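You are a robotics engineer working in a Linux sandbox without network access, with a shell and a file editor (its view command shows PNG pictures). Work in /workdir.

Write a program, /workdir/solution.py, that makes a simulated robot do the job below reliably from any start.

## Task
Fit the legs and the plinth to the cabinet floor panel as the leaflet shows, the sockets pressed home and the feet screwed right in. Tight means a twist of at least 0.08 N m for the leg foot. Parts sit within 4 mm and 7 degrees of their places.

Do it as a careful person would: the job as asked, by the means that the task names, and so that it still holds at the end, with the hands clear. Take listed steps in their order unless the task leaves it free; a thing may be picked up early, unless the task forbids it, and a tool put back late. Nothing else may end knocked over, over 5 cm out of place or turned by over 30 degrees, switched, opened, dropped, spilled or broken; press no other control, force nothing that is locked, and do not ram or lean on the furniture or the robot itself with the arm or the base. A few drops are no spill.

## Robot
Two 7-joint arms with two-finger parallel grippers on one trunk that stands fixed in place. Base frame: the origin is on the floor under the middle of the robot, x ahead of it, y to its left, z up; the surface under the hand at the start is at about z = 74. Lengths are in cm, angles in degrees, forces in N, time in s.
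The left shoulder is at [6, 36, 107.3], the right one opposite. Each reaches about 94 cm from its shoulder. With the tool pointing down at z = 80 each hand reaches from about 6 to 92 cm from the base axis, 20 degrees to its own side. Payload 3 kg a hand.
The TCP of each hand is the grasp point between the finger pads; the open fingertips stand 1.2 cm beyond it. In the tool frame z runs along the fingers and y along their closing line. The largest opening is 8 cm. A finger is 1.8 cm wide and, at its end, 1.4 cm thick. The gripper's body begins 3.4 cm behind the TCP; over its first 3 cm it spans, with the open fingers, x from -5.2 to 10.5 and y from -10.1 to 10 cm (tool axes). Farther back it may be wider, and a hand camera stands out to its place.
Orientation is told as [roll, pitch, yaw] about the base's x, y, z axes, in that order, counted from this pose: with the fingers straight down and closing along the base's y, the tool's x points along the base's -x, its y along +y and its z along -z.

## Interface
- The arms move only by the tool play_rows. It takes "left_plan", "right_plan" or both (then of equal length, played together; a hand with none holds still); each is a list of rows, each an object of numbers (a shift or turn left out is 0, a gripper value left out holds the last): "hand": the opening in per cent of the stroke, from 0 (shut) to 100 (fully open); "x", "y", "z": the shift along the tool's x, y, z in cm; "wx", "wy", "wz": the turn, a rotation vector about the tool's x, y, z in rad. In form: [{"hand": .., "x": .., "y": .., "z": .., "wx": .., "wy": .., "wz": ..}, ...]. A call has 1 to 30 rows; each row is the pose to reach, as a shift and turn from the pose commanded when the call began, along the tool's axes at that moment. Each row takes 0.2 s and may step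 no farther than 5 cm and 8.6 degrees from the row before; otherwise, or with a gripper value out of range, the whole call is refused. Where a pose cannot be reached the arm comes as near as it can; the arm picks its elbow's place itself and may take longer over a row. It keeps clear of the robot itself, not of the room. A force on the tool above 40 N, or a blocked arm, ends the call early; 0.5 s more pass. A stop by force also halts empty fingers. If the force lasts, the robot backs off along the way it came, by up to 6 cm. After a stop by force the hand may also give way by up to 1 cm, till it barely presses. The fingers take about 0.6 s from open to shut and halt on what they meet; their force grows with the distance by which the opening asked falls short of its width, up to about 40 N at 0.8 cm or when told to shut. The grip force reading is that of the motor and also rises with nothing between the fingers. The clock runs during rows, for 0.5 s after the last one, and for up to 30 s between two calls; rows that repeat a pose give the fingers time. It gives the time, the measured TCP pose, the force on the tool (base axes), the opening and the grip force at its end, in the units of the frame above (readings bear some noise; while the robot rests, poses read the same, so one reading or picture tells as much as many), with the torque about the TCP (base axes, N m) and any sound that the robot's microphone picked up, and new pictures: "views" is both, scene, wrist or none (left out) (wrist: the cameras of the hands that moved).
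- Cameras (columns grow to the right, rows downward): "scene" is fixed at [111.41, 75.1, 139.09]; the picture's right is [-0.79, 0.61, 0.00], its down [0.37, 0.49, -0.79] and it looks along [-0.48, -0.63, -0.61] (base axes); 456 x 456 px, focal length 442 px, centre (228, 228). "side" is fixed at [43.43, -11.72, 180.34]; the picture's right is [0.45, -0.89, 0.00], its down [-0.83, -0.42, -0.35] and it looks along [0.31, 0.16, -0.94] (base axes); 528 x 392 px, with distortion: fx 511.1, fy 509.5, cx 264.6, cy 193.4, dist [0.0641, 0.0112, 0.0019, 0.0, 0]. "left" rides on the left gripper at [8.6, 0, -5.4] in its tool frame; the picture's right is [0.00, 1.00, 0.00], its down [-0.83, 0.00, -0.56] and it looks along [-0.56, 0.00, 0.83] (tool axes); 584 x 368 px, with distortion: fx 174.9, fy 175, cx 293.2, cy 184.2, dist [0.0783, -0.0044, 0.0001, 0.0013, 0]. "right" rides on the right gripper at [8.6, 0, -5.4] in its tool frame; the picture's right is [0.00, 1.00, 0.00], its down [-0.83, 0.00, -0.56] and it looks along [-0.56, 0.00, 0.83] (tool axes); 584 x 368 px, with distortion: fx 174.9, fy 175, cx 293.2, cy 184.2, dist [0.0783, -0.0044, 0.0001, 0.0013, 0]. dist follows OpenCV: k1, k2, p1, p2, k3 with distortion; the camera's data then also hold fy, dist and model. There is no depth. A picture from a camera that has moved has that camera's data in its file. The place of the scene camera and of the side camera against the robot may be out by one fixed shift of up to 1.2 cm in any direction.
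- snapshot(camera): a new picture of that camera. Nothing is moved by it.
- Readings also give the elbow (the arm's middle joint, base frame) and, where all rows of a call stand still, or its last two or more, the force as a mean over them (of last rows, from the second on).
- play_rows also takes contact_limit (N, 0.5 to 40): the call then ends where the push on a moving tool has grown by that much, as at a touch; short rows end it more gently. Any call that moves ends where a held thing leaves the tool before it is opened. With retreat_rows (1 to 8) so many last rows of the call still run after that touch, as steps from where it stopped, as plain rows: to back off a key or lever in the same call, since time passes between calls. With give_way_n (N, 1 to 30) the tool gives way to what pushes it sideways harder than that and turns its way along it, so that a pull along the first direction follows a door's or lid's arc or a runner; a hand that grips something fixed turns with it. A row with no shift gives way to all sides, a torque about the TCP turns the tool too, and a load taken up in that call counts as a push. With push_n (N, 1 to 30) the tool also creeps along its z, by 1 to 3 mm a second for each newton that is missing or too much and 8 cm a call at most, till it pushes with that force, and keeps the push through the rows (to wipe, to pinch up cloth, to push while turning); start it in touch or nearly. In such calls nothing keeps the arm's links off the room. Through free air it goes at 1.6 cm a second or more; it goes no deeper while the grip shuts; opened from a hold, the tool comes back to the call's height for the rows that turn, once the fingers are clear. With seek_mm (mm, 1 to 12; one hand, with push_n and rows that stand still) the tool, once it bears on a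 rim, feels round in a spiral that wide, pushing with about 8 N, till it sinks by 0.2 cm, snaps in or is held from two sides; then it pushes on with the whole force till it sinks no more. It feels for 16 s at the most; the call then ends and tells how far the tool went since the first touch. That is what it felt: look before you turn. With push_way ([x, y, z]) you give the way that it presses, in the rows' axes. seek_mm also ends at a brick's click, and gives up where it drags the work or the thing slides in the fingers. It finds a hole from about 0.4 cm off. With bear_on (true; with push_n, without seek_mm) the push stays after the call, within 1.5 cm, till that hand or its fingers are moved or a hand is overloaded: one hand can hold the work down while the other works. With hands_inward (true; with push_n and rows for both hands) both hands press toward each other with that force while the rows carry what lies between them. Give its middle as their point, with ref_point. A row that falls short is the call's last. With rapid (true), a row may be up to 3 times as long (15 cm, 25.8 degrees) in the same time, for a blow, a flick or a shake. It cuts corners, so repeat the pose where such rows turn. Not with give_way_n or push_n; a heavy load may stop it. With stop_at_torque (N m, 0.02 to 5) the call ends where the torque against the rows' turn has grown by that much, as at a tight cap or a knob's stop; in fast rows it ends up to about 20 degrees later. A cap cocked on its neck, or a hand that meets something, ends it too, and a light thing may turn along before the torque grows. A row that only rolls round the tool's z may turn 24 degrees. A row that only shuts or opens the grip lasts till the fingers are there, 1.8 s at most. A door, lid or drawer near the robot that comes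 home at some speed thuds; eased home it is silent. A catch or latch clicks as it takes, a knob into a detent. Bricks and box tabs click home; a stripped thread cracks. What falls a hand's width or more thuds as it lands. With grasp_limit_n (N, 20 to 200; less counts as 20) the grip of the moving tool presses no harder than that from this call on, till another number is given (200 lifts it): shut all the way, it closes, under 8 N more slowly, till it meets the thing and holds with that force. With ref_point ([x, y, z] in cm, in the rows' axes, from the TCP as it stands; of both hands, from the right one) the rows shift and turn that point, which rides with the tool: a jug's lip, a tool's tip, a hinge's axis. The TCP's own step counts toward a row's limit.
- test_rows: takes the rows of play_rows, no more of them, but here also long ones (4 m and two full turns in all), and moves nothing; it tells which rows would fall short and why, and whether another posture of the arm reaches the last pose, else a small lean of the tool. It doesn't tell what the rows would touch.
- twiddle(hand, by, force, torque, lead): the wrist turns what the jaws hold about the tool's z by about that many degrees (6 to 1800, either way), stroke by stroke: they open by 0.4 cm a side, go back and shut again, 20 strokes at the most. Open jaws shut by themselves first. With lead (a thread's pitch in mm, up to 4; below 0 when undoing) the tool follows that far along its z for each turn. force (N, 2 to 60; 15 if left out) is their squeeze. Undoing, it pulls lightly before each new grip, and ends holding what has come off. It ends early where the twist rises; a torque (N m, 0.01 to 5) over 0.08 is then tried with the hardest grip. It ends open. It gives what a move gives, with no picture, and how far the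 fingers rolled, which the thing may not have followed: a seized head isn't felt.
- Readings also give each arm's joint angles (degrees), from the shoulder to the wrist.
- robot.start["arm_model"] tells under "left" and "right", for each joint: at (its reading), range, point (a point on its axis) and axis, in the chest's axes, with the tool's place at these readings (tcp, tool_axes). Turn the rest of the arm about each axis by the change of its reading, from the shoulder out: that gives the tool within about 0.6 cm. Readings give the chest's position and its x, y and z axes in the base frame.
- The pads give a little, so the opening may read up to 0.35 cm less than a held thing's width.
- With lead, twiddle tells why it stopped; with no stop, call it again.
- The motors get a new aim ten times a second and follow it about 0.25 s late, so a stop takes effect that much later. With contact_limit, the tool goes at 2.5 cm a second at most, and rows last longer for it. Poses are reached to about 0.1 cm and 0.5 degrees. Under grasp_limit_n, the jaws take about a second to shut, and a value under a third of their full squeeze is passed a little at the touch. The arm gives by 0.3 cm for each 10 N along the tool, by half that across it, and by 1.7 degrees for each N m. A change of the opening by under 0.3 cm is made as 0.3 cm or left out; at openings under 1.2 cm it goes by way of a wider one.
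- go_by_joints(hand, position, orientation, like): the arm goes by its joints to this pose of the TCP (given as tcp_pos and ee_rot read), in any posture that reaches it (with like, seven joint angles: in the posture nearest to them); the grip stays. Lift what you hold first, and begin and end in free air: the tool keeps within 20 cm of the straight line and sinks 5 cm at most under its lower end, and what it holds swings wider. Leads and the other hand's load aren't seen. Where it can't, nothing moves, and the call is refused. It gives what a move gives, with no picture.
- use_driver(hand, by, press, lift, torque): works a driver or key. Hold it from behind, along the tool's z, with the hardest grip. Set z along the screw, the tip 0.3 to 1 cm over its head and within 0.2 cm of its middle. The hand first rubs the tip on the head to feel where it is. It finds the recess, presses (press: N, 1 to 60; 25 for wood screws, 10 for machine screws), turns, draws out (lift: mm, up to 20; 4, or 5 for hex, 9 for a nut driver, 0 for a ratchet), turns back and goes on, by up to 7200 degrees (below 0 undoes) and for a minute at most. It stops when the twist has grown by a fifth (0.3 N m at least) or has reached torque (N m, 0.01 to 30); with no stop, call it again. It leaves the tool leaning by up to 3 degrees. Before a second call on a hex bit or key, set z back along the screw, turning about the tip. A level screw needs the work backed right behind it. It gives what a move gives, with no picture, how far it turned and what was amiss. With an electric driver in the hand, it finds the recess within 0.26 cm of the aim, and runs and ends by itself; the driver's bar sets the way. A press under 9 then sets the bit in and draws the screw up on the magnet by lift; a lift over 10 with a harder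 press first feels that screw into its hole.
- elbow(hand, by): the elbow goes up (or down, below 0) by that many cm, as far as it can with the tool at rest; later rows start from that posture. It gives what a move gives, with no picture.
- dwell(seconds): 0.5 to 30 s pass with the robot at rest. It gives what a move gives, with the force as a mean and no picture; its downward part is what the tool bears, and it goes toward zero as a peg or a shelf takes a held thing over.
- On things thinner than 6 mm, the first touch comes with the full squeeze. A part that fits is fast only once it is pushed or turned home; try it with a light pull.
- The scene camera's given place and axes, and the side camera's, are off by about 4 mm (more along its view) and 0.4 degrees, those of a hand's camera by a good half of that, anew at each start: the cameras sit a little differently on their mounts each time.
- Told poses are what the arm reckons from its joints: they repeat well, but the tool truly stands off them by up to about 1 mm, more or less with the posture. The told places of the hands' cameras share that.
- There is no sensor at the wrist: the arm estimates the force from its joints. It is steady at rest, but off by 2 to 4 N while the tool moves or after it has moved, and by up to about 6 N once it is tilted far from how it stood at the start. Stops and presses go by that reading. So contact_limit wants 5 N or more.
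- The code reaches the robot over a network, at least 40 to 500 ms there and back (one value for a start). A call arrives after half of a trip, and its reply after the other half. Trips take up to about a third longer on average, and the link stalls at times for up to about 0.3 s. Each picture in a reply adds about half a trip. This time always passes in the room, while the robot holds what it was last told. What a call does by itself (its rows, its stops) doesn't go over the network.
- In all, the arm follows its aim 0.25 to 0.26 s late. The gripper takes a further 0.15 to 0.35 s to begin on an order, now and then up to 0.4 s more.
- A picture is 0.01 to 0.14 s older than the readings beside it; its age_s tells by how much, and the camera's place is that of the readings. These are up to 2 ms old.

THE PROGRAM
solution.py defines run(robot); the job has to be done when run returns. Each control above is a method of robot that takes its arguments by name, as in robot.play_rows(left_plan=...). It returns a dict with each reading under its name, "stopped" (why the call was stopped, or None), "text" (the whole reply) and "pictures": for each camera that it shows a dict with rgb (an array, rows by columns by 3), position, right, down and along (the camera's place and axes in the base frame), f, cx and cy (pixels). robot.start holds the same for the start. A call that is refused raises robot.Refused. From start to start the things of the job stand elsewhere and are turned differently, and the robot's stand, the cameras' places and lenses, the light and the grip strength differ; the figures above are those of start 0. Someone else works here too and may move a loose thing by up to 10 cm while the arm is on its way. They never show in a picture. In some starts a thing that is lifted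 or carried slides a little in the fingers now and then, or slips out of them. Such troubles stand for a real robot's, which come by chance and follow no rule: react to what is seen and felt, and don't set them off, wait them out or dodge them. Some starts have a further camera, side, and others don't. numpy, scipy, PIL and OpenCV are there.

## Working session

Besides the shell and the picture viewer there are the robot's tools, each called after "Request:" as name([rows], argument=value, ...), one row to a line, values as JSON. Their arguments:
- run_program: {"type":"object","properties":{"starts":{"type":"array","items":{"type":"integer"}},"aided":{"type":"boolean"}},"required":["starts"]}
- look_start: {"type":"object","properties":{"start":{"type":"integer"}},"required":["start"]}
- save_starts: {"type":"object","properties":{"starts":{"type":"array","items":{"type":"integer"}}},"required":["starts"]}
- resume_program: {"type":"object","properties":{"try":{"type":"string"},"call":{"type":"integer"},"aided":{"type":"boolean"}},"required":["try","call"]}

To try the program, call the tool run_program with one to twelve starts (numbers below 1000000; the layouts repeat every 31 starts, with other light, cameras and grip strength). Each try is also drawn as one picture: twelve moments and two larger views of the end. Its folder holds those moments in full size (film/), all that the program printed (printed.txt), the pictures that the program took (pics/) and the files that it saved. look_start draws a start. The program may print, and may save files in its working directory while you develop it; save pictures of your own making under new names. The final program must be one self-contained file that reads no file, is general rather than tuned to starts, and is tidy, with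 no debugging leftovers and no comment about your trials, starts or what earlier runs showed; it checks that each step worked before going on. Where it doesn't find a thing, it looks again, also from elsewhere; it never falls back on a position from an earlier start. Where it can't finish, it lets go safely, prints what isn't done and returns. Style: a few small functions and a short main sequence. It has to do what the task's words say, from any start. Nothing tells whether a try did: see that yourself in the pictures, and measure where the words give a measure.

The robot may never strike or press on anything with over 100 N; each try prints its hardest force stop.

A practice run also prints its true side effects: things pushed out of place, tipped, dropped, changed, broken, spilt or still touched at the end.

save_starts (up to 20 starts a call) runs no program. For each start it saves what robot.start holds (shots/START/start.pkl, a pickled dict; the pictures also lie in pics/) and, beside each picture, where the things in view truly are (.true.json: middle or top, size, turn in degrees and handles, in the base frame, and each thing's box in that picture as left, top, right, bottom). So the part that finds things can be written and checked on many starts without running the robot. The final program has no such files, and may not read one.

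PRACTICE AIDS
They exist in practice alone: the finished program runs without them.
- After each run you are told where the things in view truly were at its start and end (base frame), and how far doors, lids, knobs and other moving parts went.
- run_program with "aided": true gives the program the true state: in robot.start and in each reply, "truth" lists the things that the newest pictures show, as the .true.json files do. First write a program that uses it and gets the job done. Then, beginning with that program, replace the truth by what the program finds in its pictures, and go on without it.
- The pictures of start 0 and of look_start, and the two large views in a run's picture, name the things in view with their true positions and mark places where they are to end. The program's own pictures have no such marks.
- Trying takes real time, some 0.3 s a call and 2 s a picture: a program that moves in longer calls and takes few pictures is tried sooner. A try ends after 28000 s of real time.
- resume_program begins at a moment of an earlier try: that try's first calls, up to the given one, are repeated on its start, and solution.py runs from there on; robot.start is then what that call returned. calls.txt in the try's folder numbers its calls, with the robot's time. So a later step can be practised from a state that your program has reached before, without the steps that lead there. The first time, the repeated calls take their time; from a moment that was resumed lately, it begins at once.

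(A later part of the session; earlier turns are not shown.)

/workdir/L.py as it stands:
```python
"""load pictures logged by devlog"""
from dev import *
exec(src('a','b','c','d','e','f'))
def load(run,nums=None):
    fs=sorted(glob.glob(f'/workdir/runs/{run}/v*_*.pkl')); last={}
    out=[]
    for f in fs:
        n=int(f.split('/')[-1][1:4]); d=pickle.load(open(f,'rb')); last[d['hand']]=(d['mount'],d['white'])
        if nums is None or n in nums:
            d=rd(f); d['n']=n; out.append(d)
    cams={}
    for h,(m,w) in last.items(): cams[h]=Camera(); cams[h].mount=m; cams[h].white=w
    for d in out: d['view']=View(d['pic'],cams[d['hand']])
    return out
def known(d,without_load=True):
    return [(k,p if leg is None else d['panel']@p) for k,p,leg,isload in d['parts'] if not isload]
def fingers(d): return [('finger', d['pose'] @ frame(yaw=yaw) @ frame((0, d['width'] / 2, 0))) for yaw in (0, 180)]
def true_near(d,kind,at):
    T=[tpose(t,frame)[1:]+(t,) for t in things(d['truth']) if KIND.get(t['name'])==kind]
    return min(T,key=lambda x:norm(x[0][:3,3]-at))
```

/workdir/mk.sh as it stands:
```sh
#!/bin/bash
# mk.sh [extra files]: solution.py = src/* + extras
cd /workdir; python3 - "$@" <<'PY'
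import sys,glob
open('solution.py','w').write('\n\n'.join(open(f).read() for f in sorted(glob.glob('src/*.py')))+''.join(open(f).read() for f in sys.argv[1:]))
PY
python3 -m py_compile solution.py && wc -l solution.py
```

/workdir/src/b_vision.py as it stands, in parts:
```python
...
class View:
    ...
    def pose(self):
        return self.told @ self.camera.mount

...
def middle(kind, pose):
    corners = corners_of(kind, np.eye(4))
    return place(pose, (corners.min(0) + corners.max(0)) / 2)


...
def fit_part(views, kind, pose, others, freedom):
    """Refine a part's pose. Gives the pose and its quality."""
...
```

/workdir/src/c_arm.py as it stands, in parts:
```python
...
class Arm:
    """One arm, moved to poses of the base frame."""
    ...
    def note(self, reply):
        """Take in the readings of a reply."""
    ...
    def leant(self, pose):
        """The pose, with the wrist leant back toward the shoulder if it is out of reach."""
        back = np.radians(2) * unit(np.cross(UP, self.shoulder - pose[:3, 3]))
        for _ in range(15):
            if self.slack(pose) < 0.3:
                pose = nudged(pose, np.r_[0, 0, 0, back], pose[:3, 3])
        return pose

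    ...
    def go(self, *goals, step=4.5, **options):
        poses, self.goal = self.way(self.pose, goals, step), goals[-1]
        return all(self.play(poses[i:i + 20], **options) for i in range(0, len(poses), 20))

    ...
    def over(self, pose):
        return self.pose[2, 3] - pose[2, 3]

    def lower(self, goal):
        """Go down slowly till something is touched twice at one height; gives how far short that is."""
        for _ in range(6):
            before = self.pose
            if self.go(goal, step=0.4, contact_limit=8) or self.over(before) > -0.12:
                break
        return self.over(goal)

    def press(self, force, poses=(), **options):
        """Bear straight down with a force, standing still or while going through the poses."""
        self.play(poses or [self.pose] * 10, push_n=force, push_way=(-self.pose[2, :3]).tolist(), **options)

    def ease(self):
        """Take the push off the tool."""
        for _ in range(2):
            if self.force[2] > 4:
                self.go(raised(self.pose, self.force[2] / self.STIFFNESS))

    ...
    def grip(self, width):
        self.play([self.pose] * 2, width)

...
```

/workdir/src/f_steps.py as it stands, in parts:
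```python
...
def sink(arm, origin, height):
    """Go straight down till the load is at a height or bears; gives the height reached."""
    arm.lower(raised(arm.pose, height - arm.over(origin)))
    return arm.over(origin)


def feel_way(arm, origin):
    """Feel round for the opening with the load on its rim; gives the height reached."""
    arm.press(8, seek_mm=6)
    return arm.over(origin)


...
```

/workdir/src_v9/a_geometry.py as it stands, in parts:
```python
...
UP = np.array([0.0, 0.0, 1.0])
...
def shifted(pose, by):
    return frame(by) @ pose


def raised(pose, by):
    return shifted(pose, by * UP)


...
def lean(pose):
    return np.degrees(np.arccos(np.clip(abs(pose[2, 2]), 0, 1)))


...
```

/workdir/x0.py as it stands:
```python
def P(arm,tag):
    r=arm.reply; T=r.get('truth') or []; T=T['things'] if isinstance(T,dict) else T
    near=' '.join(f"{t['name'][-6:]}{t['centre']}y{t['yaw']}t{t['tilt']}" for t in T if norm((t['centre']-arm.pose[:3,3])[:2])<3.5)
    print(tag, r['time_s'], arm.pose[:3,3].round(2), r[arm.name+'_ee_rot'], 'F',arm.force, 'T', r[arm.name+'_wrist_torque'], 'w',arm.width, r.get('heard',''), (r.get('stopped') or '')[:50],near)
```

```bash
cd /workdir && cat > h77.py <<'EOF'
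"""lean of a loose foot, measured before the pick"""
from L import *
import multiprocessing as mp
R=pickle.load(open('h75.pkl','rb')); R=[r for r in R if r[0]>'035' and r[0]!='043_start500' and r[9]<75]
def job(r):
    ds=load(r[0],range(0,r[1])); n=r[1]
    app=[d for d in ds if d['tag']=='approach' and d['n']>=n-4]
    last=app[-1]; 
    T,t=true_near(last,'foot',last['pose'][:3,3]-8*UP)
    mine=min([p for k,p,leg,l in last['parts'] if k=='foot' and leg is None],key=lambda p:norm(middle('foot',p)-t['centre']))
    app=[d for d in app if norm((d['pose'][:3,3]-t['centre'])[:2])<6 and d['hand']==last['hand']]
    survey=[d for d in ds if d['tag']=='look_from' and d['n']<=18]
    others=[x for x in known(last) if x[1] is not mine]
    first=[x for x in known(ds[18]) if norm((x[1]-mine)[:3,3])>2]
    out=[]
    for views,oth in ((survey,first),(app[-1:],others),(app,others)):
        V=[d['view'] for d in views]
        q0=fit_part(V,'foot',mine,oth,(1,1,.02,.1,.1,8))[1]
        p,q=fit_part(V,'foot',mine,oth,(1,1,.1,4,4,8))
        out.append((round(float(q0),2),round(float(q),2),np.degrees(p[:2,2]).round(1),round(float(lean(p)),1),(middle('foot',p)-t['centre']).round(2)))
    return r[0],r[1],r[6],t['tilt'],r[5],r[9],out
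with mp.Pool(1) as p: O=p.map(job,R,4)
pickle.dump(O,open('h77.pkl','wb'))
for o in O:
    if o[5]<74.2 or o[5]>74.7: print(*o[:6],*[f'| {a} {b} {c} {l} {e}' for a,b,c,l,e in o[6]])
for k in range(3):
    S=[o[6][k] for o in O if 74.2<=o[5]<=74.7]
    print(k,len(S),'lean',np.percentile([s[3] for s in S],[50,90,97,100]),'xy',np.percentile([norm(s[4][:2]) for s in S],[50,90,100]))
EOF
(OMP_NUM_THREADS=1 nohup python h77.py > h77.out 2>&1 &)
cat > x2.py <<'EOF'

def run(robot):
    arm=Arm(robot,'right')
    def S(tag):
        arm.note({**arm.reply,**robot.snapshot(camera='right')}); P(arm,tag)
    S('start')
    arm.grip(arm.width+1.4); P(arm,'open'); S('open')
    arm.note(robot.dwell(seconds=1)); S('dwell')
    for i in range(5):
        arm.go(raised(arm.pose,.6)); P(arm,'up'); S('up')
EOF
./mk.sh x0.py x2.py
```

```text
1696 solution.py
```

Request:
resume_program(try="047_start526", call=399, aided=true)

```text
start 526: the program ran to its end; ended at 742 s after 15 calls; force stops 0; side effects: none; picture: runs/048_start526/film.png
truly, at the start (base frame, cm): cabinet floor panel middle [69.5, 9.1, 74.9], turned -90.0 degrees; leg tube middle [83.0, -11.5, 80.2], turned -90.0 degrees; leg tube middle [83.0, -17.5, 80.2], turned -90.0 degrees; leg tube middle [83.0, -23.5, 80.2], turned -90.0 degrees; leg tube middle [83.0, -29.5, 80.2], turned -90.0 degrees; plinth clip middle [76.6, 41.2, 77.1], turned -83.0 degrees; plinth clip middle [77.6, 32.3, 77.1], turned -83.0 degrees; plinth middle [68.4, 47.4, 83.6], turned 7.0 degrees; leg socket middle [59.8, 39.2, 77.1], turned -83.0 degrees; leg foot middle [64.5, -15.5, 76.1], turned -90.0 degrees; leg socket middle [60.9, 30.3, 77.1], turned -83.0 degrees; leg foot middle [64.4, -33.4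, 75.8], turned -99.0 degrees; leg socket middle [67.8, 40.2, 77.1], turned -83.0 degrees; leg foot middle [73.5, -15.5, 76.1], turned -90.0 degrees; leg socket middle [68.8, 31.2, 77.1], turned -83.0 degrees; leg foot middle [73.5, -25.5, 76.1], turned -90.0 degrees
truly, at the end (base frame, cm): cabinet floor panel middle [67.3, 9.6, 74.9], turned -90.0 degrees; leg tube middle [57.6, 0.7, 82.0], turned -90.0 degrees; leg tube middle [74.7, 18.3, 82.0], turned -90.0 degrees; leg tube middle [74.8, 0.8, 82.0], turned -149.0 degrees; leg tube middle [57.6, 18.3, 82.0], turned -30.0 degrees; plinth clip middle [75.6, 18.4, 79.1], turned -89.0 degrees; plinth clip middle [75.7, 0.8, 79.1], turned -90.0 degrees; plinth middle [68.4, 47.4, 83.6], turned 7.0 degrees; leg socket middle [74.7, 18.4, 76.5], turned -90.0 degrees; leg foot middle [74.7, 18.3, 89.0], turned -57.0 degrees; leg socket middle [57.6, 0.7, 76.5], turned -90.0 degrees; leg foot middle [57.6, 0.7, 89.0], turned -143.0 degrees; leg socket middle [74.8, 0.8, 76.6], turned 90.0 degrees; leg foot middle [74.8, 0.9, 89.0], turned -74.0 degrees; leg socket middle [57.5, 18.3, 76.5], turned -90.0 degrees; leg foot middle [57.6, 18.3, 89.0], turned -47.0 degrees
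30.1] F [0.4 0.1 0. ] T [0.03, -0.02, -0.18] w 6.66   g tube[57.6, 0.7, 82.0]y-90.0t0 socket[57.6, 0.7, 76.5]y-90.0t0 g foot[57.6, 0.7, 89.0]y-143.0t0
open 732.8 [57.61  0.61 90.91] [0.3, -13.8, 30.1] F [0.4 0.1 0. ] T [0.03, -0.02, -0.18] w 6.66   g tube[57.6, 0.7, 82.0]y-90.0t0 socket[57.6, 0.7, 76.5]y-90.0t0 g foot[57.6, 0.7, 89.0]y-143.0t0
dwell 735.0 [57.61  0.61 90.91] [0.3, -13.8, 30.1] F [0.4 0.1 0. ] T [0.03, -0.03, -0.19] w 6.66   g tube[57.6, 0.7, 82.0]y-90.0t0 socket[57.6, 0.7, 76.5]y-90.0t0 g foot[57.6, 0.7, 89.0]y-143.0t0
up 736.3 [57.62  0.63 91.49] [0.3, -13.8, 30.1] F [ 0.2 -0.5 -0.9] T [0.11, -0.06, -0.08] w 6.66   g tube[57.6, 0.7, 82.0]y-90.0t0 socket[57.6, 0.7, 76.5]y-90.0t0 g foot[57.6, 0.7, 89.0]y-143.0t0
up 736.3 [57.62  0.63 91.49] [0.3, -13.8, 30.1] F [ 0.2 -0.5 -0.9] T [0.11, -0.06, -0.08] w 6.66   g tube[57.6, 0.7, 82.0]y-90.0t0 socket[57.6, 0.7, 76.5]y-90.0t0 g foot[57.6, 0.7, 89.0]y-143.0t0
up 737.7 [57.63  0.61 92.04] [0.2, -13.8, 30.1] F [ 0.7 -0.4 -2. ] T [0.05, -0.04, 0.01] w 6.66   g tube[57.6, 0.7, 82.0]y-90.0t0 socket[57.6, 0.7, 76.5]y-90.0t0 g foot[57.6, 0.7, 89.0]y-143.0t0
up 737.7 [57.63  0.61 92.04] [0.2, -13.8, 30.1] F [ 0.7 -0.4 -2. ] T [0.05, -0.04, 0.01] w 6.66   g tube[57.6, 0.7, 82.0]y-90.0t0 socket[57.6, 0.7, 76.5]y-90.0t0 g foot[57.6, 0.7, 89.0]y-143.0t0
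up 739.2 [57.62  0.62 92.66] [0.3, -13.8, 30.1] F [ 0.6 -0.5 -2.3] T [0.05, -0.07, -0.13] w 6.66   g tube[57.6, 0.7, 82.0]y-90.0t0 socket[57.6, 0.7, 76.5]y-90.0t0 g foot[57.6, 0.7, 89.0]y-143.0t0
up 739.2 [57.62  0.62 92.66] [0.3, -13.8, 30.1] F [ 0.6 -0.5 -2.3] T [0.05, -0.07, -0.13] w 6.66   g tube[57.6, 0.7, 82.0]y-90.0t0 socket[57.6, 0.7, 76.5]y-90.0t0 g foot[57.6, 0.7, 89.0]y-143.0t0
up 740.5 [57.59  0.66 93.26] [0.3, -13.8, 30.1] F [ 0.2 -0.6 -1.9] T [0.02, -0.14, -0.08] w 6.66   g tube[57.6, 0.7, 82.0]y-90.0t0 socket[57.6, 0.7, 76.5]y-90.0t0 g foot[57.6, 0.7, 89.0]y-143.0t0
up 740.5 [57.59  0.66 93.26] [0.3, -13.8, 30.1] F [ 0.2 -0.6 -1.9] T [0.02, -0.14, -0.08] w 6.66   g tube[57.6, 0.7, 82.0]y-90.0t0 socket[57.6, 0.7, 76.5]y-90.0t0 g foot[57.6, 0.7, 89.0]y-143.0t0
up 741.9 [57.59  0.62 93.84] [0.2, -13.8, 30.1] F [ 0.3 -1.2 -1.8] T [0.02, -0.07, -0.07] w 6.66   g tube[57.6, 0.7, 82.0]y-90.0t0 socket[57.6, 0.7, 76.5]y-90.0t0 g foot[57.6, 0.7, 89.0]y-143.0t0
up 741.9 [57.59  0.62 93.84] [0.2, -13.8, 30.1] F [ 0.3 -1.2 -1.8] T [0.02, -0.07, -0.07] w 6.66   g tube[57.6, 0.7, 82.0]y-90.0t0 socket[57.6, 0.7, 76.5]y-90.0t0 g foot[57.6, 0.7, 89.0]y-143.0t0
```

```bash
cd /workdir && cat h77.out | cut -c1-230; head -5 runs/048_start526/printed.txt | cut -c1-260; cat > x2.py <<'EOF'

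def run(robot):
    arm=Arm(robot,'right')
    def S(tag):
        arm.note({**arm.reply,**robot.snapshot(camera='right')}); P(arm,tag)
    arm.ease()
    arm.grip(min(arm.width + 1.4, 8)); P(arm,'open')
    arm.go(arm.leant(raised(arm.pose, 5)), step=1.2); P(arm,'up')
    S('end')
EOF
./mk.sh x0.py x2.py
```

```text
035_start403 84 28 55 4 74.9 | 0.79 0.8 [-11.6 -45.9] 55.7 [0.12 0.   0.37] | 0.54 0.74 [-10.1 -47. ] 57.1 [-0.17 -0.29  0.36] | 0.55 0.68 [ -9.3 -47.4] 57.5 [-0.15 -0.22  0.36]
035_start404 88 28 55 1 74.9 | 0.77 0.78 [ -0.6 -47.8] 56.5 [0.07 0.14 0.38] | 0.59 0.79 [ -0.4 -47.8] 56.6 [ 0.11 -0.21  0.37] | 0.67 0.84 [ -0.6 -48.2] 57.3 [ 0.09 -0.12  0.36]
035_start406 89 14 1 1 74.0 | 0.88 0.87 [ 0.2 -0.2] 0.2 [-0.17 -0.03 -0.06] | 0.92 0.95 [ 0.  -0.8] 0.8 [-0.14 -0.04 -0.02] | 0.97 0.99 [ 0.1 -0.8] 0.8 [-0.15 -0.05 -0.02]
035_start409 85 14 0 0 74.0 | 0.87 0.87 [-0.  0.] 0.0 [0.14 0.   0.04] | 0.97 0.97 [0.4 0.4] 0.5 [ 0.11 -0.04  0.05] | 0.97 0.95 [0.2 0.4] 0.4 [ 0.11 -0.03  0.06]
035_start409 89 14 4 4 74.0 | 0.93 0.93 [ 0.2 -0.7] 0.7 [ 0.12 -0.02 -0.05] | 0.73 0.97 [-0.5 -2. ] 2.0 [ 0.04 -0.02 -0.01] | 0.85 0.98 [-0.5 -2. ] 2.0 [ 0.03 -0.03 -0.01]
035_start410 88 28 55 1 74.9 | 0.89 0.89 [ 15.2 -44.2] 54.7 [-0.09 -0.19  0.09] | 0.65 0.66 [ 16.  -44.7] 56.0 [-0.12 -0.14  0.09] | 0.76 0.78 [ 16.2 -44.4] 55.6 [-0.12 -0.15  0.09]
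035_start413 84 0 2 3 74.0 | 0.94 0.95 [-0.3 -0.2] 0.3 [-0.09  0.07 -0.05] | 0.97 0.97 [ 0.  -0.6] 0.6 [-0.06 -0.   -0.04] | 0.95 0.95 [-0.3 -0.5] 0.6 [-0.07  0.01 -0.03]
035_start413 88 28 55 1 74.9 | 0.73 0.76 [ -4.8 -47.4] 56.3 [-0.13 -0.02  0.37] | 0.52 0.84 [ -5.1 -47.9] 57.3 [-0.12 -0.29  0.34] | 0.63 0.87 [ -5.4 -48.3] 58.0 [-0.1  -0.22  0.34]
038_start421 143 14 5 5 74.0 | 0.93 0.94 [-0.1 -0.2] 0.2 [ 0.09 -0.07 -0.04] | 0.65 0.82 [ 0.  -2.3] 2.3 [ 0.04 -0.06 -0.01] | 0.79 0.92 [ 0.  -2.6] 2.6 [ 0.05 -0.04 -0.  ]
038_start422 98 28 55 0 74.9 | 0.88 0.88 [ -0.1 -47. ] 55.1 [ 0.   -0.05  0.08] | 0.71 0.74 [  0.5 -47.4] 55.8 [-0.   -0.01  0.09] | 0.83 0.82 [  0.3 -47.4] 55.9 [ 0.01 -0.03  0.09]
038_start432 96 14 4 5 74.0 | 0.9 0.93 [-0.1 -0.6] 0.6 [-0.15 -0.08 -0.04] | 0.77 0.97 [-0.5 -1.8] 1.8 [-0.09 -0.08 -0.02] | 0.87 0.95 [-0.5 -1.9] 1.9 [-0.11 -0.08 -0.02]
044_start500 92 14 2 2 74.0 | 0.94 0.93 [-0.1 -0.3] 0.3 [ 0.1   0.08 -0.05] | 1.0 1.0 [ 0.2 -0.3] 0.4 [ 0.06 -0.02 -0.03] | 0.98 0.95 [ 0.2 -0.2] 0.3 [ 0.07 -0.01 -0.04]
044_start500 96 28 55 1 74.8 | 0.73 0.74 [-46.2  -5.2] 54.3 [-0.03  0.03  0.01] | 0.84 0.84 [-46.5  -5.3] 54.8 [-0.    0.03  0.02] | 0.89 0.89 [-46.7  -5.1] 55.1 [0.03 0.03 0.01]
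044_start503 96 28 55 1 74.9 | 0.86 0.85 [ 15.3 -44.6] 55.4 [0.01 0.02 0.09] | 0.72 0.78 [ 16.  -45.1] 56.7 [-0.02  0.03  0.09] | 0.81 0.85 [ 15.8 -45.1] 56.5 [-0.01  0.01  0.09]
044_start506 92 0 2 2 74.0 | 0.93 0.92 [-0.1 -0.2] 0.2 [-0.22  0.09 -0.04] | 0.93 0.97 [-0.  -0.5] 0.5 [-0.12  0.02 -0.04] | 0.92 0.93 [-0.2 -0.5] 0.5 [-0.12  0.04 -0.03]
044_start506 96 28 55 0 74.9 | 0.81 0.79 [ -5.6 -46.8] 55.4 [-0.23 -0.    0.09] | 0.88 0.92 [ -5.  -46.2] 54.3 [-0.18 -0.12  0.11] | 0.81 0.89 [ -5.  -46.4] 54.5 [-0.18 -0.09  0.11]
044_start507 96 14 5 6 74.0 | 0.86 0.84 [ 0.1 -0.3] 0.3 [-0.06 -0.01 -0.06] | 0.76 0.99 [ 0.2 -2.2] 2.2 [ 0.03 -0.12 -0.02] | 0.86 1.0 [ 0.2 -2.3] 2.3 [ 0.03 -0.1  -0.02]
044_start508 96 28 54 1 74.9 | 0.75 0.75 [-32.5 -33.7] 54.8 [ 0.04 -0.15  0.07] | 0.82 0.86 [-32.2 -33.9] 54.7 [-0.04 -0.14  0.09] | 0.87 0.86 [-32.6 -33.6] 54.8 [-0.01 -0.14  0.09]
044_start509 92 14 0 1 74.0 | 0.95 0.95 [ 0.2 -0.3] 0.3 [-0.08  0.06  0.06] | 0.9 0.93 [0.7 0.1] 0.7 [-0.03  0.1   0.04] | 0.88 0.88 [0.7 0.2] 0.7 [-0.05  0.1   0.05]
045_start510 98 0 4 4 74.0 | 0.91 0.92 [ 0.4 -0.4] 0.6 [ 0.03  0.06 -0.04] | 0.93 0.96 [-0.1 -1.4] 1.4 [ 0.06  0.05 -0.02] | 0.98 0.98 [-0.1 -1.4] 1.4 [ 0.06  0.04 -0.01]
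045_start511 96 14 4 3 74.0 | 0.9 0.92 [ 0.  -0.5] 0.5 [-0.06  0.04 -0.05] | 0.83 0.99 [ 0.3 -1.5] 1.6 [-0.06  0.02 -0.02] | 0.91 1.0 [ 0.4 -1.6] 1.7 [-0.06  0.02 -0.02]
045_start512 96 28 55 1 74.9 | 0.81 0.83 [ -3.8 -46.8] 55.1 [0.01 0.03 0.09] | 0.92 0.96 [ -3.6 -46.5] 54.6 [ 0.02 -0.07  0.1 ] | 0.87 0.87 [ -3.5 -46.8] 55.0 [ 0.02 -0.02  0.1 ]
045_start513 97 0 5 5 74.0 | 0.95 0.94 [-0.3 -0.3] 0.4 [ 0.02 -0.23 -0.04] | 0.91 0.95 [-0.2 -0.5] 0.6 [ 0.12 -0.11 -0.04] | 0.95 0.97 [-0.2 -0.7] 0.7 [ 0.09 -0.13 -0.04]
045_start514 114 14 5 5 74.0 | 0.91 0.93 [-0.2 -0.5] 0.5 [-0.05 -0.09 -0.04] | 0.73 0.9 [-0.4 -2.1] 2.2 [-0.04 -0.04 -0.01] | 0.85 0.97 [-0.4 -2.4] 2.5 [-0.05 -0.04 -0.  ]
045_start515 100 28 55 1 74.9 | 0.81 0.81 [  0.9 -47. ] 55.1 [-0.03  0.16  0.09] | 0.76 0.82 [  1.  -47.7] 56.4 [-0.06  0.14  0.09] | 0.82 0.81 [  1.1 -47.6] 56.3 [-0.07  0.14  0.09]
046_start516 114 14 4 3 74.0 | 0.89 0.88 [ 0.2 -1.1] 1.1 [ 0.21 -0.16 -0.05] | 0.79 0.92 [ 0.2 -1.8] 1.8 [ 0.11 -0.14 -0.01] | 0.86 0.98 [ 0.1 -1.8] 1.8 [ 0.13 -0.15 -0.01]
046_start519 96 28 54 1 74.9 | 0.77 0.77 [ -9.3 -46.3] 55.5 [-0.1   0.07  0.39] | 0.6 0.84 [ -8.3 -47.2] 56.7 [-0.09 -0.17  0.36] | 0.59 0.81 [ -8.6 -47.5] 57.5 [-0.07 -0.1   0.36]
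046_start520 96 14 0 0 74.0 | 0.87 0.87 [ 0.1 -0.2] 0.2 [ 0.01 -0.06  0.05] | 0.99 0.98 [-0.   0.6] 0.6 [ 0.01 -0.06  0.07] | 0.99 0.99 [-0.1  0.5] 0.5 [ 0.03 -0.06  0.07]
047_start524 96 28 55 6 74.9 | 0.77 0.78 [ -7.7 -46.8] 55.9 [ 0.02 -0.2   0.39] | 0.8 0.88 [ -9.5 -46.8] 56.5 [ 0.03 -0.47  0.37] | 0.7 0.79 [ -9.4 -47.1] 57.0 [ 0.02 -0.4   0.36]
047_start525 96 14 4 5 74.0 | 0.89 0.9 [-0.2 -0.7] 0.7 [-0.14 -0.   -0.04] | 0.73 0.8 [-0.2 -1.6] 1.6 [-0.13  0.03 -0.03] | 0.82 0.92 [-0.1 -1.6] 1.6 [-0.14  0.   -0.01]
047_start526 96 14 5 5 74.0 | 0.98 0.97 [-0.4 -0.6] 0.7 [-0.08 -0.04 -0.05] | 0.79 0.99 [ 0.4 -2. ] 2.1 [-0.01 -0.02 -0.01] | 0.89 0.98 [ 0.2 -2.1] 2.1 [-0.03 -0.03 -0.01]
047_start527 92 28 55 1 74.9 | 0.68 0.71 [-12.6 -45.7] 55.8 [-0.05  0.01  0.39] | 0.72 0.83 [-12.7 -46.1] 56.6 [-0.13 -0.34  0.37] | 0.64 0.79 [-12.8 -46.5] 57.4 [-0.11 -0.27  0.36]
0 108 lean [0.4 0.6 0.8 0.9] xy [0.11 0.17 0.23]
1 108 lean [0.5 0.8 1.  1.4] xy [0.09 0.17 0.21]
2 108 lean [0.5  0.8  0.98 1.4 ] xy [0.09 0.16 0.21]
start 730.8 [57.62  0.61 90.91] [0.3, -13.8, 30.1] F [0.1 0.1 1.1] T [0.01, 0.01, -0.19] w 5.26   g tube[57.7, 0.8, 82.0]y-90.0t1 socket[57.6, 0.7, 76.5]y-90.0t0 g foot[57.8, 0.7, 89.2]y-148.0t5
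open 732.8 [57.61  0.61 90.91] [0.3, -13.8, 30.1] F [0.4 0.1 0. ] T [0.03, -0.02, -0.18] w 6.66   g tube[57.6, 0.7, 82.0]y-90.0t0 socket[57.6, 0.7, 76.5]y-90.0t0 g foot[57.6, 0.7, 89.0]y-143.0t0
open 732.8 [57.61  0.61 90.91] [0.3, -13.8, 30.1] F [0.4 0.1 0. ] T [0.03, -0.02, -0.18] w 6.66   g tube[57.6, 0.7, 82.0]y-90.0t0 socket[57.6, 0.7, 76.5]y-90.0t0 g foot[57.6, 0.7, 89.0]y-143.0t0
dwell 735.0 [57.61  0.61 90.91] [0.3, -13.8, 30.1] F [0.4 0.1 0. ] T [0.03, -0.03, -0.19] w 6.66   g tube[57.6, 0.7, 82.0]y-90.0t0 socket[57.6, 0.7, 76.5]y-90.0t0 g foot[57.6, 0.7, 89.0]y-143.0t0
up 736.3 [57.62  0.63 91.49] [0.3, -13.8, 30.1] F [ 0.2 -0.5 -0.9] T [0.11, -0.06, -0.08] w 6.66   g tube[57.6, 0.7, 82.0]y-90.0t0 socket[57.6, 0.7, 76.5]y-90.0t0 g foot[57.6, 0.7, 89.0]y-143.0t0
1695 solution.py
```

Request:
resume_program(try="047_start526", call=399, aided=true)

```text
start 526: the program ran to its end; ended at 735 s after 3 calls; force stops 0; side effects: ul foot1 on the floor; picture: runs/049_start526/film.png
truly, at the start (base frame, cm): cabinet floor panel middle [69.5, 9.1, 74.9], turned -90.0 degrees; leg tube middle [83.0, -11.5, 80.2], turned -90.0 degrees; leg tube middle [83.0, -17.5, 80.2], turned -90.0 degrees; leg tube middle [83.0, -23.5, 80.2], turned -90.0 degrees; leg tube middle [83.0, -29.5, 80.2], turned -90.0 degrees; plinth clip middle [76.6, 41.2, 77.1], turned -83.0 degrees; plinth clip middle [77.6, 32.3, 77.1], turned -83.0 degrees; plinth middle [68.4, 47.4, 83.6], turned 7.0 degrees; leg socket middle [59.8, 39.2, 77.1], turned -83.0 degrees; leg foot middle [64.5, -15.5, 76.1], turned -90.0 degrees; leg socket middle [60.9, 30.3, 77.1], turned -83.0 degrees; leg foot middle [64.4, -33.4, 75.8], turned -99.0 degrees; leg socket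 middle [67.8, 40.2, 77.1], turned -83.0 degrees; leg foot middle [73.5, -15.5, 76.1], turned -90.0 degrees; leg socket middle [68.8, 31.2, 77.1], turned -83.0 degrees; leg foot middle [73.5, -25.5, 76.1], turned -90.0 degrees
truly, at the end (base frame, cm): 
open 732.4 [57.61  0.61 90.9 ] [0.3, -13.8, 30.1] F [0.3 0.  0. ] T [0.07, 0.0, -0.19] w 6.66   g tube[57.6, 0.7, 82.0]y-90.0t0 socket[57.6, 0.7, 76.6]y-90.0t0
up 734.2 [57.59  0.61 95.86] [0.3, -13.8, 30.1] F [ 1.2 -1.3 -1.4] T [0.13, 0.01, -0.1] w 6.66 thud, thud  
end 734.2 [57.59  0.61 95.86] [0.3, -13.8, 30.1] F [ 1.2 -1.3 -1.4] T [0.13, 0.01, -0.1] w 6.66 thud, thud
```

```bash
cd /workdir && cat > x2.py <<'EOF'

def run(robot):
    arm=Arm(robot,'right')
    def T(tag):
        L=arm.reply.get('truth') or []; L=L['things'] if isinstance(L,dict) else L
        n={t['name'][-4:]:t for t in L if norm((t['centre']-arm.pose[:3,3])[:2])<3.5}
        f,u=n.get('foot'),n.get('tube')
        return f"{tag} h{arm.over(origin):.2f} xy{(arm.pose-origin)[:2,3].round(2)} F{arm.force} foot{f and (f['centre'],f['tilt'])} tube{u and (u['centre'],u['tilt'])} {str(arm.reply['stopped'] or '')[:30]}"
    origin=raised(arm.pose,-11.65)
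    arm.note({**arm.reply,**robot.snapshot(camera='right')})
    for how in ('give','seek'):
      for dx,dy in ((0,0),(.15,0),(.3,0),(-.2,0),(-.4,0),(0,.25),(0,-.25),(.2,.2)):
        o=shifted(origin,(dx,dy,0))
        arm.ease(); arm.go(raised(arm.pose,1.2),step=.4); arm.go(raised(o,13.5),step=1.2); arm.lower(raised(o,12.6))
        sink(arm,o,11.1); a=T(f'{how} {dx} {dy}')
        t=arm.reply['time_s']
        if how=='give': arm.press(8,give_way_n=2)
        else: feel_way(arm,o)
        print(a,'\n     ',T(f"{arm.reply['time_s']-t:.1f}s"))
EOF
./mk.sh x0.py x2.py
```

```text
1705 solution.py
```

Request:
resume_program(try="047_start526", call=399, aided=true)

```text
start 526: the program ran to its end; ended at 966 s after 98 calls; force stops 0; side effects: ul foot1 is still touched; picture: runs/050_start526/film.png
truly, at the start (base frame, cm): cabinet floor panel middle [69.5, 9.1, 74.9], turned -90.0 degrees; leg tube middle [83.0, -11.5, 80.2], turned -90.0 degrees; leg tube middle [83.0, -17.5, 80.2], turned -90.0 degrees; leg tube middle [83.0, -23.5, 80.2], turned -90.0 degrees; leg tube middle [83.0, -29.5, 80.2], turned -90.0 degrees; plinth clip middle [76.6, 41.2, 77.1], turned -83.0 degrees; plinth clip middle [77.6, 32.3, 77.1], turned -83.0 degrees; plinth middle [68.4, 47.4, 83.6], turned 7.0 degrees; leg socket middle [59.8, 39.2, 77.1], turned -83.0 degrees; leg foot middle [64.5, -15.5, 76.1], turned -90.0 degrees; leg socket middle [60.9, 30.3, 77.1], turned -83.0 degrees; leg foot middle [64.4, -33.4, 75.8], turned -99.0 degrees; leg socket middle [67.8, 40.2, 77.1], turned -83.0 degrees; leg foot middle [73.5, -15.5, 76.1], turned -90.0 degrees; leg socket middle [68.8, 31.2, 77.1], turned -83.0 degrees; leg foot middle [73.5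, -25.5, 76.1], turned -90.0 degrees
truly, at the end (base frame, cm): cabinet floor panel middle [67.3, 9.0, 74.9], turned -88.0 degrees; leg tube middle [51.6, -2.2, 76.7], turned -73.0 degrees; leg tube middle [74.5, 18.0, 82.0], turned -89.0 degrees; leg tube middle [75.1, 0.5, 82.0], turned -148.0 degrees; leg tube middle [57.3, 17.5, 82.0], turned -28.0 degrees; plinth clip middle [75.3, 18.1, 79.1], turned -87.0 degrees; plinth clip middle [75.9, 0.5, 79.1], turned -88.0 degrees; plinth middle [68.4, 47.4, 83.6], turned 7.0 degrees; leg socket middle [74.5, 18.0, 76.5], turned -88.0 degrees; leg foot middle [74.5, 18.0, 89.0], turned -55.0 degrees; leg socket middle [57.9, -0.1, 76.5], turned -88.0 degrees; leg foot middle [56.3, 0.4, 81.1], turned -143.0 degrees; leg socket middle [75.0, 0.5, 76.6], turned 92.0 degrees; leg foot middle [75.0, 0.6, 89.0], turned -73.0 degrees; leg socket middle [57.3, 17.5, 76.5], turned -88.0 degrees; leg foot middle [57.4, 17.5, 89.0], turned -46.0 degrees
ive 0 0.25 h11.44 xy[0.06 0.26] F[ 0.2 -2.6  8.3] foot([57.8, 0.9, 89.0], 1) tube([57.6, 0.9, 82.0], 1)  
      2.8s h11.44 xy[0.07 0.26] F[ 0.5 -2.2  8. ] foot([57.8, 0.9, 89.0], 1) tube([57.6, 0.9, 82.0], 1) 
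give 0 -0.25 h11.44 xy[-0.01 -0.11] F[-1.4  2.4  7.4] foot([57.7, 0.6, 89.0], 1) tube([57.6, 0.7, 82.0], 1)  
      2.8s h11.42 xy[-0.1  -0.05] F[0.3 1.5 6.6] foot([57.6, 0.6, 88.9], 1) tube([57.6, 0.7, 82.0], 1) 
give 0.2 0.2 h13.64 xy[0.22 0.27] F[ 0.9 -1.8  1.4] foot([57.9, 0.9, 91.1], 1) tube([57.9, 1.0, 84.2], 1) stopped in row 3 (right hand): 
      2.7s h13.62 xy[0.22 0.25] F[ 1.1 -1.8  6.9] foot([57.9, 0.9, 91.1], 1) tube([58.0, 1.0, 84.2], 1) 
seek 0 0 h11.42 xy[-0.06  0.09] F[-0.1 -1.8  6.5] foot([57.6, 0.7, 88.9], 0) tube([57.6, 0.8, 82.0], 0)  
      17.0s h11.45 xy[ 0.58 -0.07] F[-1.4  4.   6.8] foot([58.2, 0.6, 89.0], 3) tube([57.8, 0.5, 82.0], 3) 
seek 0.15 0 h11.46 xy[ 0.21 -0.07] F[ 1.5 -4.2  8.2] foot([57.9, 0.5, 89.0], 2) tube([57.7, 0.4, 82.0], 2)  
      17.0s h11.46 xy[ 0.9  -0.25] F[-2.5  4.1  8.5] foot([58.5, 0.4, 89.0], 4) tube([58.1, 0.3, 82.1], 4) 
seek 0.3 0 h13.57 xy[ 0.43 -0.09] F[ 0.1 -0.9  1.7] foot([58.1, 0.5, 91.1], 4) tube([57.6, 0.3, 84.2], 4) stopped in row 3 (right hand): 
      17.4s h13.54 xy[0.56 0.53] F[-1.4 -2.3  6.8] foot([58.1, 1.1, 91.1], 8) tube([57.3, 0.6, 84.2], 8) 
seek -0.2 0 h13.62 xy[-0.24  0.02] F[1.1 0.1 1.1] foot([57.3, 0.6, 91.2], 8) tube([56.5, 0.1, 84.3], 8) stopped in row 3 (right hand): 
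      17.1s h13.51 xy[-0.47  0.64] F[ 0.  -3.5  8.7] foot([57.1, 1.1, 91.1], 12) tube([55.9, 0.3, 84.3], 12) 
seek -0.4 0 h11.36 xy[-0.3  -0.01] F[-0.5 -0.3  5. ] foot([57.2, 0.5, 89.0], 15) tube([55.6, -0.5, 82.3], 16)  
      4.4s h10.74 xy[-0.54  0.23] F[ 1.1 -1.4 -0.7] foot([56.9, 0.7, 88.3], 17) tube([55.2, -0.4, 81.7], 17) stopped in row 10 (right hand)
seek 0 0.25 h11.29 xy[-0.07  0.3 ] F[ 1.5 -1.5  3.7] foot([57.4, 0.8, 88.9], 17) tube([55.6, -0.3, 82.3], 17)  
      6.2s h10.58 xy[0.15 0.06] F[-0.2 -0.8  0. ] foot([57.5, 0.5, 88.2], 20) tube([55.5, -0.7, 81.7], 20) stopped in row 10 (right hand)
seek 0 -0.25 h11.13 xy[ 0.04 -0.18] F[0.3 0.9 0.8] foot([57.4, 0.2, 88.7], 20) tube([55.4, -1.1, 82.2], 20)  
      13.0s h9.38 xy[0.12 0.27] F[ 2.2  0.  -1.4] foot([57.3, 0.6, 87.1], 33) tubeNone stopped in row 10 (right hand)
seek 0.2 0.2 h11.02 xy[0.25 0.29] F[ 0.3 -0.4  0.8] foot([57.4, 0.6, 88.8], 33) tubeNone  
      12.1s h3.09 xy[-0.52  0.21] F[ 1.9 -0.1  0.1] foot([56.3, 0.4, 81.1], 51) tubeNone
```

```bash
cd /workdir && cat runs/050_start526/printed.txt | cut -c1-200
```

```text
give 0 0 h11.60 xy[-0.02  0.04] F[ 0.5 -1.   1.3] foot([57.7, 0.7, 89.1], 4) tube([57.6, 0.7, 82.0], 0) stopped in row 2 (right hand): 
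      2.7s h11.56 xy[-0.08  0.06] F[-0.4 -0.9  5.8] foot([57.7, 0.8, 89.1], 4) tube([57.6, 0.7, 82.0], 0) 
give 0.15 0 h12.03 xy[0.25 0.07] F[ 1.9 -0.4  0.9] foot([58.0, 0.8, 89.5], 4) tube([57.6, 0.7, 82.0], 0) stopped in row 3 (right hand): 
      2.7s h11.98 xy[0.25 0.08] F[ 1.7 -0.9  7.9] foot([58.0, 0.8, 89.5], 4) tube([57.6, 0.7, 82.0], 0) 
give 0.3 0 h12.03 xy[0.36 0.05] F[ 1.1 -0.2  0.3] foot([58.1, 0.8, 89.5], 4) tube([57.6, 0.7, 82.0], 0) stopped in row 3 (right hand): 
      2.7s h11.99 xy[0.39 0.13] F[ 1.1 -0.9  8. ] foot([58.2, 0.8, 89.5], 4) tube([57.6, 0.8, 82.0], 1) 
give -0.2 0 h11.56 xy[-0.19  0.03] F[1.  0.  0.3] foot([57.6, 0.7, 89.1], 4) tube([57.6, 0.7, 82.0], 0) stopped in row 2 (right hand): 
      2.7s h11.45 xy[-0.15  0.01] F[ 0.4 -0.6  6.8] foot([57.6, 0.7, 89.0], 1) tube([57.6, 0.8, 82.0], 1) 
give -0.4 0 h11.44 xy[-0.34  0.03] F[ 1.3 -2.4  7.1] foot([57.4, 0.7, 89.0], 1) tube([57.5, 0.8, 82.0], 1)  
      2.8s h11.44 xy[-0.37  0.02] F[ 1.6 -1.8  7.9] foot([57.4, 0.7, 89.0], 1) tube([57.5, 0.8, 82.0], 1) 
give 0 0.25 h11.44 xy[0.06 0.26] F[ 0.2 -2.6  8.3] foot([57.8, 0.9, 89.0], 1) tube([57.6, 0.9, 82.0], 1)  
      2.8s h11.44 xy[0.07 0.26] F[ 0.5 -2.2  8. ] foot([57.8, 0.9, 89.0], 1) tube([57.6, 0.9, 82.0], 1) 
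give 0 -0.25 h11.44 xy[-0.01 -0.11] F[-1.4  2.4  7.4] foot([57.7, 0.6, 89.0], 1) tube([57.6, 0.7, 82.0], 1)  
      2.8s h11.42 xy[-0.1  -0.05] F[0.3 1.5 6.6] foot([57.6, 0.6, 88.9], 1) tube([57.6, 0.7, 82.0], 1) 
give 0.2 0.2 h13.64 xy[0.22 0.27] F[ 0.9 -1.8  1.4] foot([57.9, 0.9, 91.1], 1) tube([57.9, 1.0, 84.2], 1) stopped in row 3 (right hand): 
      2.7s h13.62 xy[0.22 0.25] F[ 1.1 -1.8  6.9] foot([57.9, 0.9, 91.1], 1) tube([58.0, 1.0, 84.2], 1) 
seek 0 0 h11.42 xy[-0.06  0.09] F[-0.1 -1.8  6.5] foot([57.6, 0.7, 88.9], 0) tube([57.6, 0.8, 82.0], 0)  
      17.0s h11.45 xy[ 0.58 -0.07] F[-1.4  4.   6.8] foot([58.2, 0.6, 89.0], 3) tube([57.8, 0.5, 82.0], 3) 
seek 0.15 0 h11.46 xy[ 0.21 -0.07] F[ 1.5 -4.2  8.2] foot([57.9, 0.5, 89.0], 2) tube([57.7, 0.4, 82.0], 2)  
      17.0s h11.46 xy[ 0.9  -0.25] F[-2.5  4.1  8.5] foot([58.5, 0.4, 89.0], 4) tube([58.1, 0.3, 82.1], 4) 
seek 0.3 0 h13.57 xy[ 0.43 -0.09] F[ 0.1 -0.9  1.7] foot([58.1, 0.5, 91.1], 4) tube([57.6, 0.3, 84.2], 4) stopped in row 3 (right hand): 
      17.4s h13.54 xy[0.56 0.53] F[-1.4 -2.3  6.8] foot([58.1, 1.1, 91.1], 8) tube([57.3, 0.6, 84.2], 8) 
seek -0.2 0 h13.62 xy[-0.24  0.02] F[1.1 0.1 1.1] foot([57.3, 0.6, 91.2], 8) tube([56.5, 0.1, 84.3], 8) stopped in row 3 (right hand): 
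      17.1s h13.51 xy[-0.47  0.64] F[ 0.  -3.5  8.7] foot([57.1, 1.1, 91.1], 12) tube([55.9, 0.3, 84.3], 12) 
seek -0.4 0 h11.36 xy[-0.3  -0.01] F[-0.5 -0.3  5. ] foot([57.2, 0.5, 89.0], 15) tube([55.6, -0.5, 82.3], 16)  
      4.4s h10.74 xy[-0.54  0.23] F[ 1.1 -1.4 -0.7] foot([56.9, 0.7, 88.3], 17) tube([55.2, -0.4, 81.7], 17) stopped in row 10 (right hand)
seek 0 0.25 h11.29 xy[-0.07  0.3 ] F[ 1.5 -1.5  3.7] foot([57.4, 0.8, 88.9], 17) tube([55.6, -0.3, 82.3], 17)  
      6.2s h10.58 xy[0.15 0.06] F[-0.2 -0.8  0. ] foot([57.5, 0.5, 88.2], 20) tube([55.5, -0.7, 81.7], 20) stopped in row 10 (right hand)
seek 0 -0.25 h11.13 xy[ 0.04 -0.18] F[0.3 0.9 0.8] foot([57.4, 0.2, 88.7], 20) tube([55.4, -1.1, 82.2], 20)  
      13.0s h9.38 xy[0.12 0.27] F[ 2.2  0.  -1.4] foot([57.3, 0.6, 87.1], 33) tubeNone stopped in row 10 (right hand)
seek 0.2 0.2 h11.02 xy[0.25 0.29] F[ 0.3 -0.4  0.8] foot([57.4, 0.6, 88.8], 33) tubeNone  
      12.1s h3.09 xy[-0.52  0.21] F[ 1.9 -0.1  0.1] foot([56.3, 0.4, 81.1], 51) tubeNone 
```

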